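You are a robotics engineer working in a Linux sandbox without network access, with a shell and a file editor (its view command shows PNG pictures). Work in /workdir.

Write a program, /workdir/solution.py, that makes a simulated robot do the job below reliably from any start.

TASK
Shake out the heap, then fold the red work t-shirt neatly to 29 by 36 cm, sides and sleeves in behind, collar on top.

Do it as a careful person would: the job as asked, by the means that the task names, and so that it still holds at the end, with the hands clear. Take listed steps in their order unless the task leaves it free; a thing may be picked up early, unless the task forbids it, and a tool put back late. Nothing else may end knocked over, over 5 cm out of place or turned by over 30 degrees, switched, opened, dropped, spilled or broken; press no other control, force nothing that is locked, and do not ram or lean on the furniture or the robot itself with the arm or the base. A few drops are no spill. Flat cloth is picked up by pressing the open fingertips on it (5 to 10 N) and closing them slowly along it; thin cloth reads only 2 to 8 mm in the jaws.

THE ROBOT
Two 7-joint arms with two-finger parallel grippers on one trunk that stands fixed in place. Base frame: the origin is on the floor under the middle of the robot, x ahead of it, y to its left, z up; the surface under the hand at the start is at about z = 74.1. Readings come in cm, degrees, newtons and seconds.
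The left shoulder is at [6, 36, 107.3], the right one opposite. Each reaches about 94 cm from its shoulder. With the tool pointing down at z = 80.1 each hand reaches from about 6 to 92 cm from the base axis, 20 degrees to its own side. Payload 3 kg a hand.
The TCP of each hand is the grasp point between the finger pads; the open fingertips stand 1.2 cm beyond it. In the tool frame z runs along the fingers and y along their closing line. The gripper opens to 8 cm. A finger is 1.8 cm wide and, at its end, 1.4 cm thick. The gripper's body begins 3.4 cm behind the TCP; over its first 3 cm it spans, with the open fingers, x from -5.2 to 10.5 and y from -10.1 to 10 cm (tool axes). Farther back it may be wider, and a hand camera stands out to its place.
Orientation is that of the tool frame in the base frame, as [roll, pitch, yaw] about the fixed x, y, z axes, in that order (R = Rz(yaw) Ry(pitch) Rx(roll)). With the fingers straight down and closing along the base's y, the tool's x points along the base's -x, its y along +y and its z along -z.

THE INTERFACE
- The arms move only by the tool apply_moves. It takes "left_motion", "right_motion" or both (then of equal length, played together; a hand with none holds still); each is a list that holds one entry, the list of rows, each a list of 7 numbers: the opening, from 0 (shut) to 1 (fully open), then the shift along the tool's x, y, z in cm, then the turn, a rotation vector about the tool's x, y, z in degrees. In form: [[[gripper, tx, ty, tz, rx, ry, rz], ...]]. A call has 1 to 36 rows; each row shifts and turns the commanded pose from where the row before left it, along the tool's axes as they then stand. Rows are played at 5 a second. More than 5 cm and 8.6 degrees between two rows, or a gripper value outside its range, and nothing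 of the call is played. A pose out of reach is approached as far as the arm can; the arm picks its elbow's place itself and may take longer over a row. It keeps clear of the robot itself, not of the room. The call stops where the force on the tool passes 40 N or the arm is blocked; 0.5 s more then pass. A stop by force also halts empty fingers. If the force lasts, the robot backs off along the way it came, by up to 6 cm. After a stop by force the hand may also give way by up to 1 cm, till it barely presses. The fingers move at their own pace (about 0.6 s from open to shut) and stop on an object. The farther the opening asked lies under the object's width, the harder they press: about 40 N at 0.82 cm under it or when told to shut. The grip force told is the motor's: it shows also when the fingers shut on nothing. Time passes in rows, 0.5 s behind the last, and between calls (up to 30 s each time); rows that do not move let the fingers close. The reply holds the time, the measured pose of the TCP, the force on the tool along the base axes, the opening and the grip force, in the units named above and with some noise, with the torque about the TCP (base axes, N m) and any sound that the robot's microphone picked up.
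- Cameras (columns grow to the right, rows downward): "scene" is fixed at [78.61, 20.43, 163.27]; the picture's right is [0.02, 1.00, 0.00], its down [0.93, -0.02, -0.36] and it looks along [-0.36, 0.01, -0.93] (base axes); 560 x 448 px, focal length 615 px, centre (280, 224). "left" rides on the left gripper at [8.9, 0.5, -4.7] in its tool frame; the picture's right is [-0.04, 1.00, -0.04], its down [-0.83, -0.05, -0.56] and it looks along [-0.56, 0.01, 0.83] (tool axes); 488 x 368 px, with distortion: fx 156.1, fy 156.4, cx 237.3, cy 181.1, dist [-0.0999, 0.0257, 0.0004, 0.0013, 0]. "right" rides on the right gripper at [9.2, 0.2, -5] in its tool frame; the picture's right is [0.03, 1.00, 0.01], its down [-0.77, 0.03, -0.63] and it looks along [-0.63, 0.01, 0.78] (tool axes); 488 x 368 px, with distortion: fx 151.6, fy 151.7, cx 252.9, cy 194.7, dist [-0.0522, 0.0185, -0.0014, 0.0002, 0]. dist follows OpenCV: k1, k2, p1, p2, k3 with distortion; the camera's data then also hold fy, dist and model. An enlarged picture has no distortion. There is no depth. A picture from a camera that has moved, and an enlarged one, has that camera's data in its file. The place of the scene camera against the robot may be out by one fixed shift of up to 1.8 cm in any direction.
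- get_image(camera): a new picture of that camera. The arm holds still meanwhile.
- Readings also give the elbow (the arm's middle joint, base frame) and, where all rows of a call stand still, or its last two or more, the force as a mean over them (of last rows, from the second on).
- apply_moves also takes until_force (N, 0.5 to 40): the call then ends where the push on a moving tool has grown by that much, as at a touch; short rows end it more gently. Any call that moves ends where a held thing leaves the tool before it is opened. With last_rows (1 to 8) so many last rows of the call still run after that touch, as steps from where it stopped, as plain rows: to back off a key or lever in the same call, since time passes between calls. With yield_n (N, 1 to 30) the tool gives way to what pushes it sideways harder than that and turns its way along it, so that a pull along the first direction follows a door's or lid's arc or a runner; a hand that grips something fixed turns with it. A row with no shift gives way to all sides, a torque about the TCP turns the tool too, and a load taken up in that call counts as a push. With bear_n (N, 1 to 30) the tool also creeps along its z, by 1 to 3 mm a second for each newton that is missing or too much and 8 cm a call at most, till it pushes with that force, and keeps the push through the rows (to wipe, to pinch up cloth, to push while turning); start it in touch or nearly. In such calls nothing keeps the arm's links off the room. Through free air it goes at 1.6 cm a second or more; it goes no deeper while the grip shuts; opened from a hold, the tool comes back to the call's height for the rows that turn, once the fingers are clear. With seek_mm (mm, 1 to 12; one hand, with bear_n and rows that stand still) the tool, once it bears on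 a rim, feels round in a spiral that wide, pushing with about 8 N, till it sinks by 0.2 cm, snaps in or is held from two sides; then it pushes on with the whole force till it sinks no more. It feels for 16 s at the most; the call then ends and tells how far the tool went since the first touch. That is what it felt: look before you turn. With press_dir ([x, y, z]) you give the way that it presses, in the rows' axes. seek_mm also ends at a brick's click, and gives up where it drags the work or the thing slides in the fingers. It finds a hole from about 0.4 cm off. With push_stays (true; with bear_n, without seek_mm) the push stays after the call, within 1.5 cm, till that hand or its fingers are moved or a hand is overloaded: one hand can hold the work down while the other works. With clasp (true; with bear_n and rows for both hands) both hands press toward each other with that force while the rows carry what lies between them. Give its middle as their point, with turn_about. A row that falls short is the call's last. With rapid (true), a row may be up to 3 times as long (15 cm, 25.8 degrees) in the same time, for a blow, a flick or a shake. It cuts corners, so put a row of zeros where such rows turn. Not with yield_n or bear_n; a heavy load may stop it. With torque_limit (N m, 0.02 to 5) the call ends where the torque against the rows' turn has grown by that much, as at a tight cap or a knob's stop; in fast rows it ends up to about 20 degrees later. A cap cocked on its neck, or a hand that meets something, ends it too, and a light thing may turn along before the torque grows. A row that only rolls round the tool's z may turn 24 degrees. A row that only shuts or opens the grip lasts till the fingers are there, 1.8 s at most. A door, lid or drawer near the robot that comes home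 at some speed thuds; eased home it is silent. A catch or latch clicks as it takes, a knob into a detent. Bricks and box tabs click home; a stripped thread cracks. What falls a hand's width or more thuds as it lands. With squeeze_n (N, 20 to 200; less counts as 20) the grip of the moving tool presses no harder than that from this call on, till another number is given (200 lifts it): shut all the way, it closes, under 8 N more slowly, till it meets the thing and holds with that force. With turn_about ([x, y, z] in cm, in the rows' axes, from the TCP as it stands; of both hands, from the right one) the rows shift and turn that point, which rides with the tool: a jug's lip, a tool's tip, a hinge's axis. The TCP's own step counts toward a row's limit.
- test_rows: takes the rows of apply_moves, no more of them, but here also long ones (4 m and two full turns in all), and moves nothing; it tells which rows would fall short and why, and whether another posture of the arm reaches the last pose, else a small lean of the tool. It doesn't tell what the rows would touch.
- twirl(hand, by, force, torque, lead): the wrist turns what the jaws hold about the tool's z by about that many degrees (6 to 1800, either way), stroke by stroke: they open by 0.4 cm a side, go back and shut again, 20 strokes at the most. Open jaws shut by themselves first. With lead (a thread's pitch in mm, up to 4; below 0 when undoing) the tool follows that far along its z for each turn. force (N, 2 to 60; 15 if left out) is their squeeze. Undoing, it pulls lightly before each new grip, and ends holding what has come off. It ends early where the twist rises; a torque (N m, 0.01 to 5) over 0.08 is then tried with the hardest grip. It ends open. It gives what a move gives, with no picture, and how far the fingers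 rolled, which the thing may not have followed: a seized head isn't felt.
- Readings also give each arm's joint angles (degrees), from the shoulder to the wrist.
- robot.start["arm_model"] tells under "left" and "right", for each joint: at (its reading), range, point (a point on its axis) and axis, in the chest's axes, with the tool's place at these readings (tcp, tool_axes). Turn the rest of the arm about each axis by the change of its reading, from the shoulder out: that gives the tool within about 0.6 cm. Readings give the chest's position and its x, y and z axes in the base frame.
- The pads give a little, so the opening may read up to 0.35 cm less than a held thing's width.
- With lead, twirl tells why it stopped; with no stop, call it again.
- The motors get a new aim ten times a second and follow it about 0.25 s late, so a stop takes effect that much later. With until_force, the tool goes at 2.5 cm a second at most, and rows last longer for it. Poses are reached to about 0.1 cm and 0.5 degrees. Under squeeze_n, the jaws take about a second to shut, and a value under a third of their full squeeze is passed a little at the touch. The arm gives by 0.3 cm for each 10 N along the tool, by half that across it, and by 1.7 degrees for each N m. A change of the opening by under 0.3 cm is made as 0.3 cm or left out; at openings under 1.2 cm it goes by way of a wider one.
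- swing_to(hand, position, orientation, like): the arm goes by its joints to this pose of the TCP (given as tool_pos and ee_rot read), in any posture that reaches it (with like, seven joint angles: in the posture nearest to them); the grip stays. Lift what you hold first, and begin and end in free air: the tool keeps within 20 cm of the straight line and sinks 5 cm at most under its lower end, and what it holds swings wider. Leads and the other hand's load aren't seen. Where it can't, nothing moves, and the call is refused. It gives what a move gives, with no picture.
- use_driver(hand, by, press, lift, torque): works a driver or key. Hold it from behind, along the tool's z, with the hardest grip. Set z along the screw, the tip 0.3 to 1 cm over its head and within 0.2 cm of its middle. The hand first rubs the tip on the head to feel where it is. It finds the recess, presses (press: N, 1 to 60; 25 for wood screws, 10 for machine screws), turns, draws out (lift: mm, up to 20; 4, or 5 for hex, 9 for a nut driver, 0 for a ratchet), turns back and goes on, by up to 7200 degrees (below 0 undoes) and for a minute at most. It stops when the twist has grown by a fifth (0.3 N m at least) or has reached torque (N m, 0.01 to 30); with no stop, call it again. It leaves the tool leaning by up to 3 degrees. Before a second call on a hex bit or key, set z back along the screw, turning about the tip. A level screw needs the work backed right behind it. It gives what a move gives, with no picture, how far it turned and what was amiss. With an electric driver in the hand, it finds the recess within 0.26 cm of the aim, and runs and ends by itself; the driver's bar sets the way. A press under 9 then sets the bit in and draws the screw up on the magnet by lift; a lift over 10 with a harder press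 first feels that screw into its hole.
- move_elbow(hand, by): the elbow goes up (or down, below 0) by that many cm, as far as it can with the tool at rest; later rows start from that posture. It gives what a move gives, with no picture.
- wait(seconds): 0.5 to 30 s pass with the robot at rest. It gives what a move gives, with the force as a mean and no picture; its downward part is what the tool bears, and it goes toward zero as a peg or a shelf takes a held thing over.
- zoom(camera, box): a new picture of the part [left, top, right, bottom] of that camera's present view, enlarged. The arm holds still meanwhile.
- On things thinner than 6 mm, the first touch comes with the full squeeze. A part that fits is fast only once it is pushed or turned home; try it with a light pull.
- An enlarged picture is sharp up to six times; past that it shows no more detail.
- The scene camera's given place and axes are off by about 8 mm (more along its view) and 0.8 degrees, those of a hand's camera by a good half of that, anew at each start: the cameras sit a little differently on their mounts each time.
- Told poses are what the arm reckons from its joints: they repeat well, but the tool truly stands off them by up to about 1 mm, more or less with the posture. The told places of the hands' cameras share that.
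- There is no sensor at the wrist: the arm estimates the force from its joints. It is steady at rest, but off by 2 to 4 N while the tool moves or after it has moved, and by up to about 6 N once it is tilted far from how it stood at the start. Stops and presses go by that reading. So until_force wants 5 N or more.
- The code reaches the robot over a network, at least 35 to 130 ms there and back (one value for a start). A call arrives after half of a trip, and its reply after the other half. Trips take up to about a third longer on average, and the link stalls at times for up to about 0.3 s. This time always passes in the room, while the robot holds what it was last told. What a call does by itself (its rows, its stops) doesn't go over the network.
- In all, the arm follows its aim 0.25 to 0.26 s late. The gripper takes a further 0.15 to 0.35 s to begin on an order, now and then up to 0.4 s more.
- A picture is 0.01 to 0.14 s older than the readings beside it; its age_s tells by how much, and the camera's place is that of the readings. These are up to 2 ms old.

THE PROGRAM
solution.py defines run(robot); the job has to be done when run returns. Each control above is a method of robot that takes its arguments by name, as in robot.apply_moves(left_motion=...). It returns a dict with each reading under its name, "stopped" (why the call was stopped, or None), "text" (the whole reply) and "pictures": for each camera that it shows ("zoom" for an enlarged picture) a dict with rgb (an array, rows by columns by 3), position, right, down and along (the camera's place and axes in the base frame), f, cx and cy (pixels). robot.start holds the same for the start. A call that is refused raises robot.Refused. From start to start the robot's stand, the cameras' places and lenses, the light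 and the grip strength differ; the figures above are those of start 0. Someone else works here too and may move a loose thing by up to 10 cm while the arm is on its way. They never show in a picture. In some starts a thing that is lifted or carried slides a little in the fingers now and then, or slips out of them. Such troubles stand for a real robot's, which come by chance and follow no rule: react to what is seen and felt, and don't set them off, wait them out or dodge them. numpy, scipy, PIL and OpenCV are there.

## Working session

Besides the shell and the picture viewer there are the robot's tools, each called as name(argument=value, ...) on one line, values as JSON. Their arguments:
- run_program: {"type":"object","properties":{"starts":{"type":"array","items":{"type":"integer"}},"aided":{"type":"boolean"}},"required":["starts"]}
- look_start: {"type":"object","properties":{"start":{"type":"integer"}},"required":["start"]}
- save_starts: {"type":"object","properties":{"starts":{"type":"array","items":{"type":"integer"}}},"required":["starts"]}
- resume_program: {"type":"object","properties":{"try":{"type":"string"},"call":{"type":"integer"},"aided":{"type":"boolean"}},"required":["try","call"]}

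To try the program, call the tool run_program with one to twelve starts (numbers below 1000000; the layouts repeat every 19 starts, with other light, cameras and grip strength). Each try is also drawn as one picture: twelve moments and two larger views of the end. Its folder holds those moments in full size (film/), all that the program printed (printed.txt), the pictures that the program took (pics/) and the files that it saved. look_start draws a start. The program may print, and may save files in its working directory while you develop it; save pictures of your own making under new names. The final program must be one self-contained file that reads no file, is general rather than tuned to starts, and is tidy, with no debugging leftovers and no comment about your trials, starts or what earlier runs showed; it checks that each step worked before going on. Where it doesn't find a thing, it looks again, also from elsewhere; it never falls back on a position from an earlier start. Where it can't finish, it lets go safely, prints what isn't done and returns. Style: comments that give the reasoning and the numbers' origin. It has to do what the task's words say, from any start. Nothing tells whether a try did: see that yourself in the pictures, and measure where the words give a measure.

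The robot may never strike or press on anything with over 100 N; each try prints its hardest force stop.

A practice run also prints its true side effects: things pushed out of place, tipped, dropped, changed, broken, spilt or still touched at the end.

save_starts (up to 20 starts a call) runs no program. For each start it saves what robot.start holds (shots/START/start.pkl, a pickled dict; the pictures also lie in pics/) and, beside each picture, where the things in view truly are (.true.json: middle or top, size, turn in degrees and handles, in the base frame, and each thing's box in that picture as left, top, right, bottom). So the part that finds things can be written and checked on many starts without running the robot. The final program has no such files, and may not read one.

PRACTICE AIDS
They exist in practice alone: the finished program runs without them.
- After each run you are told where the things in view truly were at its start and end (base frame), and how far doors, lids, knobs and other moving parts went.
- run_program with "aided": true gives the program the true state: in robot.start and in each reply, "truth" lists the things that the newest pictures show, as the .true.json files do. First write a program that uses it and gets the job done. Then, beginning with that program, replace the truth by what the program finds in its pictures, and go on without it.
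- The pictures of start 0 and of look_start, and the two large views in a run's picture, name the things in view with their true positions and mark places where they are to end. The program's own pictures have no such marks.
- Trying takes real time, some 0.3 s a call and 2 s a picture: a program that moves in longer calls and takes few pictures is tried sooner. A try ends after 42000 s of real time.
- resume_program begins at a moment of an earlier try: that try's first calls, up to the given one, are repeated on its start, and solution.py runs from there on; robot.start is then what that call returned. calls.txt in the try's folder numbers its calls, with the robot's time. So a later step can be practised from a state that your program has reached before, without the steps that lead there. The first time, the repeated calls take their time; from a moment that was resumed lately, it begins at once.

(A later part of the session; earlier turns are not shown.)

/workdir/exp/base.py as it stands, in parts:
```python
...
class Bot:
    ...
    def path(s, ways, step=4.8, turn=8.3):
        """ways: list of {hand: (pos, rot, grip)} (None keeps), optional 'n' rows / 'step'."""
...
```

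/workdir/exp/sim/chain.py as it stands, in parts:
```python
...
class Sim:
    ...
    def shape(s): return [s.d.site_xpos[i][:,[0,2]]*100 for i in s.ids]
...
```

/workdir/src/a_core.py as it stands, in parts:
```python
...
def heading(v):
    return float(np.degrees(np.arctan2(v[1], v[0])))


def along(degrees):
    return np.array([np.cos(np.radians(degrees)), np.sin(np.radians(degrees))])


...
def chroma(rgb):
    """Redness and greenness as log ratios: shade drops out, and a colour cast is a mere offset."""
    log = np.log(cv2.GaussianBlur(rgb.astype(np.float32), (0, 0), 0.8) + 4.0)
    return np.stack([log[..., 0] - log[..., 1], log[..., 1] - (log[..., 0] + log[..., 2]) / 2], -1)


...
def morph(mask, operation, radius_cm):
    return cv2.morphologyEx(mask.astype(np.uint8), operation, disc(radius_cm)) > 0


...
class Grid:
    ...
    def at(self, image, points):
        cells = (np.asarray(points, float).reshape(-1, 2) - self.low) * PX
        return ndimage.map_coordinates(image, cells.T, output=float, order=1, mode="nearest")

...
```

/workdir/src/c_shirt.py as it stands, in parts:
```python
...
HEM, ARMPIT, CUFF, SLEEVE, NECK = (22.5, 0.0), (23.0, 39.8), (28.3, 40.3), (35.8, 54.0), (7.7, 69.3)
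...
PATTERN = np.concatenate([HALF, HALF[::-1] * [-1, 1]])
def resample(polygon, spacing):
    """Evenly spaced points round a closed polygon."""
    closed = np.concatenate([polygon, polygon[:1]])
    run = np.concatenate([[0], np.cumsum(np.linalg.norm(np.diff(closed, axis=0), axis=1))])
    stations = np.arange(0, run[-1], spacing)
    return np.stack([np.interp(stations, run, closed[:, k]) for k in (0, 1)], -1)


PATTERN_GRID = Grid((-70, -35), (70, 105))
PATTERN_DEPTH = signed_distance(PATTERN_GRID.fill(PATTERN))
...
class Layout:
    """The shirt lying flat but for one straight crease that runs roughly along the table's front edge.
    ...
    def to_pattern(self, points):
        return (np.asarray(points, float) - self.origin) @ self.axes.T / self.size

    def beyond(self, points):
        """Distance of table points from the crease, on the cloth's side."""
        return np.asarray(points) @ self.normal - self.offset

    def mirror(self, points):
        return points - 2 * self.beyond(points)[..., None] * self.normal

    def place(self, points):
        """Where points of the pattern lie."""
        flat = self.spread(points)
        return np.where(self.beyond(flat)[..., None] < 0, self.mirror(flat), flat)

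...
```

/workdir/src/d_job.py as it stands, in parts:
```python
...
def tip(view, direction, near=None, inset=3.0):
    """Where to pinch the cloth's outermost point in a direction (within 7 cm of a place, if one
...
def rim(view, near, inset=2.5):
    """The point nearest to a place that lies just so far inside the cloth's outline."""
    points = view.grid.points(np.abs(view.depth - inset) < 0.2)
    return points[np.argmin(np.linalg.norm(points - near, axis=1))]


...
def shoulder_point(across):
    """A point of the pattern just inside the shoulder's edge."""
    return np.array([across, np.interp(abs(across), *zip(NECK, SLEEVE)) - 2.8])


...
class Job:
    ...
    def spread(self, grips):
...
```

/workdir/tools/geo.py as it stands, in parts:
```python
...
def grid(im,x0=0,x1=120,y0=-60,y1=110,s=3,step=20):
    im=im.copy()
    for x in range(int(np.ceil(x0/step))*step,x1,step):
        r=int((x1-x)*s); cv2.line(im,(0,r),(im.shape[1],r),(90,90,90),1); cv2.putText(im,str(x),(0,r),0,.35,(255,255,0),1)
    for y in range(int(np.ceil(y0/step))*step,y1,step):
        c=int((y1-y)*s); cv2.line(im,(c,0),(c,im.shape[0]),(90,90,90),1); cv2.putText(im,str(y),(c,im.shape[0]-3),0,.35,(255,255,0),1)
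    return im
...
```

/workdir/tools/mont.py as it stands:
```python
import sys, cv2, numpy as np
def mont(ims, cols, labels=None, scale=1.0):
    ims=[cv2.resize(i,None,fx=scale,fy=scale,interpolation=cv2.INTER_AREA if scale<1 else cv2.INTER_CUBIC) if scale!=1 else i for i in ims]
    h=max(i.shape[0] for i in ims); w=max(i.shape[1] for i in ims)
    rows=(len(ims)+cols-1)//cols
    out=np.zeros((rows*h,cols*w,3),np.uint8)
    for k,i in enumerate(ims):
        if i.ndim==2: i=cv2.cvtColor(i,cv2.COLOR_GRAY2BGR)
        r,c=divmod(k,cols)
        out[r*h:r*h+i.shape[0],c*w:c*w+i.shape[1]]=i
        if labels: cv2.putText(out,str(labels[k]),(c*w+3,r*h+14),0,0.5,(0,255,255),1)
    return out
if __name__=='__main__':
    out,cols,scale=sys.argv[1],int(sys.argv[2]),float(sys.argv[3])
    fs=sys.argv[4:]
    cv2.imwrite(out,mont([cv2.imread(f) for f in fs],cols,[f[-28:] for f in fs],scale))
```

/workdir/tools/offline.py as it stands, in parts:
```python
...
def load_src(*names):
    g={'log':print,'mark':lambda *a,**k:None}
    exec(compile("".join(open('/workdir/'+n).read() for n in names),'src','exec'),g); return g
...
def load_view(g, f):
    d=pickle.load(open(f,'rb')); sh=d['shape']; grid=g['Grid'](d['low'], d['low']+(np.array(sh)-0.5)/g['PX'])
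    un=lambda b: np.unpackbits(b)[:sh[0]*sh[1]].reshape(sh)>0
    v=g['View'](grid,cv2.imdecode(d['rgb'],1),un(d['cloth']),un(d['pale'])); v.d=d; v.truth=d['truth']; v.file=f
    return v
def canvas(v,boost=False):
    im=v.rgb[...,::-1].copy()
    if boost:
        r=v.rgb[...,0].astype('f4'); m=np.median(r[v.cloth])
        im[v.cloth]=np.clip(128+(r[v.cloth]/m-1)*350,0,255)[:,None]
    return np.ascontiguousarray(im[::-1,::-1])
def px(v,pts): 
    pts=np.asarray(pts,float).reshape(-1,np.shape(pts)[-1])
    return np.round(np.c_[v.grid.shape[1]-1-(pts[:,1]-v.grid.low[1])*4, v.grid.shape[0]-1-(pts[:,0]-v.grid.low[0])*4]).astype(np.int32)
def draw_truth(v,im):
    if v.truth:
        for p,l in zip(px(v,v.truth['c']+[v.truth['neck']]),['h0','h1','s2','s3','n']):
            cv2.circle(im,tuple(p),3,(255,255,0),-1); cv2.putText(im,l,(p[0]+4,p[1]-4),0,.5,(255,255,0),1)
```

```bash
cd /workdir && cat > /tmp/t4.py <<'E'
import sys; sys.path.insert(0,'/workdir/tools')
from offline import *
g=load_src('src/a_core.py','src/b_eyes.py','src/c_shirt.py','src/d_job.py'); g['log']=lambda *a:None; globals().update(g)
np.set_printoptions(precision=1,suppress=True)
fits=pickle.load(open('/tmp/fits.pkl','rb'))
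def new(view,layouts):
    right=tip(view,along(-90))
    for l in layouts:
        if l.misfit>min(1.1,layouts[0].misfit+0.3): break
        for side in (1,-1):
            hem,sh=np.array([side*HEM[0],0]),shoulder_point(side*20.5)
            twin=l.to_pattern(l.mirror(l.spread(sh)))
            if np.linalg.norm(l.place(hem)-right[0])<13 and PATTERN_GRID.at(PATTERN_DEPTH,twin)[0]<-1.5 and view.grid.at(view.depth,l.place(sh))[0]>-3 and l.beyond(l.place(sh))>15:
                left=rim(view,l.place(sh)); line=left-right[0]
                if 40<np.linalg.norm(line)<70 and 20<heading(line)<130: return right[0],left,l
ims=[];labs=[];n=[0,0,0,0]
for f,ls in fits.items():
    v=load_view(g,f); layouts=[]
    for p,m in ls: l=Layout(p); l.misfit=m; layouts.append(l)
    if v.area>2600: continue
    c=np.array(v.truth['c'])[:,:2]; nk=np.array(v.truth['neck'][:2]); rt=tip(v,along(-90))[0]
    k=int(np.argmin(np.linalg.norm(c[:2]-rt,axis=1))); s=c[3-k]
    isD=np.linalg.norm(c[k]-rt)<8 and rt[0]<25 and s[0]>30 and np.linalg.norm(s-nk)>27 and nk[1]>s[1]
    r=new(v,layouts); n[2*isD+bool(r)]+=1
    if r: print(f[5:-4],'D' if isD else '-', 'mis %.2f/%.2f'%(r[2].misfit,layouts[0].misfit),'to sleeve %.1f neck %.1f'%(np.linalg.norm(r[1]-s),np.linalg.norm(r[1]-nk)),'hem %.1f'%np.linalg.norm(r[0]-c[k]))
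    if isD!=bool(r) or (r and abs(np.linalg.norm(r[1]-s)-16.5)>4):
        im=canvas(v); draw_truth(v,im); l=r[2] if r else layouts[0]
        cv2.polylines(im,[px(v,l.place(resample(PATTERN,.5)))],True,(255,255,255),1)
        if r:
            for p in px(v,[r[0],r[1]]): cv2.circle(im,tuple(p),4,(255,0,255),-1)
        ims.append(im[-310:-10,110:540]); labs.append(f[5:-4]+(' D' if isD else '')+' %.2f'%l.misfit)
print(n); cv2.imwrite('view/a.png',mont(ims,5,labs,0.8))
E
python /tmp/t4.py
```

```text
010_start1/v09_c110 - mis 0.55/0.55 to sleeve 13.0 neck 25.1 hem 8.2
010_start10/v07_c82 D mis 0.53/0.53 to sleeve 14.9 neck 22.6 hem 2.3
010_start12/v03_c35 D mis 0.38/0.38 to sleeve 12.3 neck 25.2 hem 2.6
010_start14/v05_c59 D mis 0.41/0.41 to sleeve 13.9 neck 22.0 hem 2.1
010_start14/v08_c100 D mis 0.46/0.46 to sleeve 11.8 neck 24.0 hem 2.9
010_start3/v07_c82 D mis 0.66/0.66 to sleeve 12.2 neck 26.0 hem 6.0
010_start8/v03_c34 D mis 0.46/0.46 to sleeve 13.1 neck 24.1 hem 2.4
011_start0/v11_c123 D mis 0.40/0.40 to sleeve 14.3 neck 23.1 hem 3.9
011_start1/v03_c33 D mis 0.40/0.40 to sleeve 13.5 neck 24.4 hem 7.6
011_start10/v03_c33 D mis 0.82/0.78 to sleeve 13.2 neck 23.5 hem 4.7
011_start10/v04_c38 D mis 0.74/0.74 to sleeve 13.2 neck 23.5 hem 2.7
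011_start12/v03_c32 D mis 0.37/0.37 to sleeve 13.0 neck 24.1 hem 6.8
011_start14/v07_c76 D mis 0.74/0.74 to sleeve 12.3 neck 23.6 hem 3.0
011_start15/v06_c66 D mis 0.56/0.56 to sleeve 2.6 neck 35.8 hem 3.3
011_start16/v03_c32 D mis 0.38/0.38 to sleeve 14.4 neck 21.5 hem 5.4
011_start2/v03_c32 D mis 0.82/0.79 to sleeve 13.7 neck 22.9 hem 7.5
011_start2/v04_c37 D mis 0.69/0.69 to sleeve 12.9 neck 23.6 hem 4.1
011_start2/v05_c53 - mis 0.52/0.52 to sleeve 11.5 neck 24.0 hem 2.9
011_start3/v06_c64 D mis 0.31/0.31 to sleeve 12.3 neck 25.2 hem 1.9
011_start6/v04_c46 D mis 0.42/0.42 to sleeve 13.5 neck 23.8 hem 4.9
011_start8/v03_c32 D mis 0.55/0.55 to sleeve 15.1 neck 21.5 hem 6.1
011_start9/v03_c32 D mis 0.35/0.35 to sleeve 14.2 neck 21.3 hem 7.7
012_start0/v03_c33 D mis 0.63/0.63 to sleeve 13.1 neck 25.1 hem 3.8
012_start0/v05_c57 D mis 0.27/0.27 to sleeve 13.9 neck 22.7 hem 3.0
012_start1/v03_c34 D mis 0.37/0.37 to sleeve 13.6 neck 23.9 hem 2.5
012_start10/v03_c33 D mis 0.87/0.75 to sleeve 14.4 neck 22.9 hem 3.8
012_start10/v07_c83 D mis 0.83/0.83 to sleeve 13.4 neck 24.9 hem 3.7
012_start10/v08_c98 - mis 0.77/0.77 to sleeve 12.2 neck 25.3 hem 4.4
012_start11/v03_c34 D mis 0.35/0.35 to sleeve 14.7 neck 22.4 hem 3.1
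012_start17/v06_c72 D mis 0.32/0.32 to sleeve 15.4 neck 21.7 hem 4.0
012_start18/v03_c33 D mis 0.31/0.31 to sleeve 13.7 neck 23.1 hem 2.7
012_start3/v03_c33 D mis 0.32/0.32 to sleeve 14.1 neck 23.3 hem 2.9
012_start3/v05_c57 D mis 0.39/0.39 to sleeve 15.1 neck 22.8 hem 2.2
012_start4/v06_c72 - mis 0.93/0.69 to sleeve 48.8 neck 34.7 hem 53.5
012_start4/v08_c98 D mis 0.92/0.92 to sleeve 15.4 neck 20.5 hem 4.6
012_start5/v03_c34 D mis 0.46/0.46 to sleeve 12.7 neck 24.6 hem 3.7
012_start7/v03_c33 D mis 0.97/0.97 to sleeve 25.0 neck 11.4 hem 1.2
012_start8/v03_c34 D mis 0.60/0.60 to sleeve 16.3 neck 20.3 hem 2.5
012_start8/v04_c50 - mis 1.06/1.06 to sleeve 15.4 neck 22.3 hem 3.6
[58, 5, 7, 34]
```

View /workdir/view/a.png

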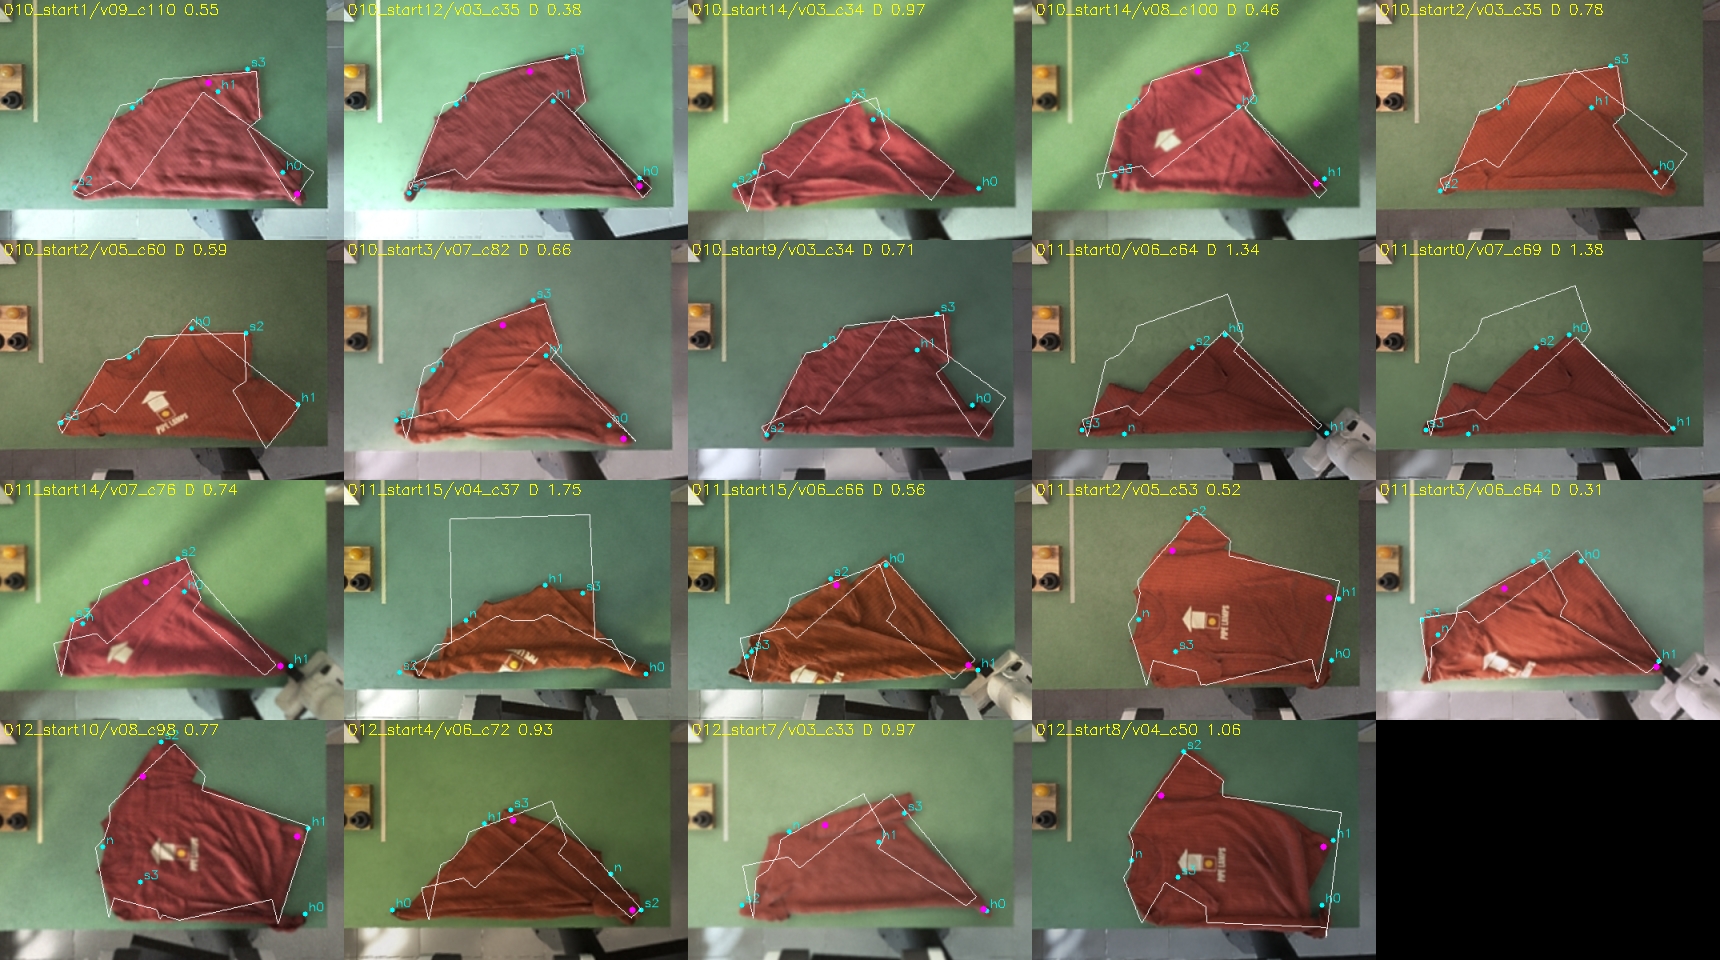

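```bash
cd /workdir && cat > /tmp/t5.py <<'E'
import sys; sys.path.insert(0,'/workdir/tools')
from offline import *
g=load_src('src/a_core.py','src/b_eyes.py'); globals().update(g)
rows=[]
for f in sorted(glob.glob('runs/01[012]_*/v*.pkl')):
    v=load_view(g,f)
    if v.grid.shape[1]<500 or not v.truth: continue
    c=np.array(v.truth['c'])[:,:2]
    packet=f.startswith('runs/012') and v.truth['neck'][0]<11 and abs(v.truth['neck'][1]-29)<5
    if v.area<2600 and not packet: continue
    t=chroma(v.rgb)-v.d['grey']['left']; inner=morph(v.cloth,cv2.MORPH_ERODE,0.8); m=np.median(t[inner][:,0]); G=v.rgb[...,1]/np.median(v.rgb[inner][:,1])
    rows.append([v.pale.sum()/16]+[(inner&(t[...,0]<a*m)&(G>b)).sum()/16 for a,b in ((.5,1.4),(.6,1.3),(.6,1.2),(.7,1.3),(.7,1.2))]+[packet])
r=np.array(rows); up=r[:,0]>25
np.set_printoptions(precision=0,suppress=True)
print(len(r),up.sum()); print('up',np.percentile(r[up],[0,10,50,90,100],axis=0)); print('down',np.percentile(r[~up],[50,90,100],axis=0))
E
python /tmp/t5.py
```

```text
98 82
up [[ 35.  52.  60.  61.  71.  72.   0.]
 [ 43.  63.  74.  75.  84.  85.   0.]
 [ 59.  70.  82.  83.  94.  96.   0.]
 [ 72.  78.  89.  90. 101. 104.   1.]
 [ 89.  95. 110. 110. 136. 136.   1.]]
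down [[ 0.  0.  0.  0.  1.  1.  0.]
 [ 0.  1.  1.  2.  2.  2.  0.]
 [ 1.  1.  4.  4. 13. 14.  0.]]
```

```bash
cd /workdir && python tools/story.py 0.62 runs/012_start7 runs/012_start11 runs/012_start5
```

```text
012_start7 m2.37 | rope | L72.5 | stretch | m0.97 | spread | m0.57 | spread | m0.6 | spread | m0.45 | spread | m0.36 | spread | half_fold | tuck 1 | tuck -1
012_start11 m2.4 | rope | L67.8 | stretch | m0.35 | spread | m1.15 | spread | m0.52 | spread | half_fold | tuck 1 | tuck -1
012_start5 m2.58 | rope | L71.8 | stretch | m0.46 | spread | half_fold | tuck 1 | tuck -1
```

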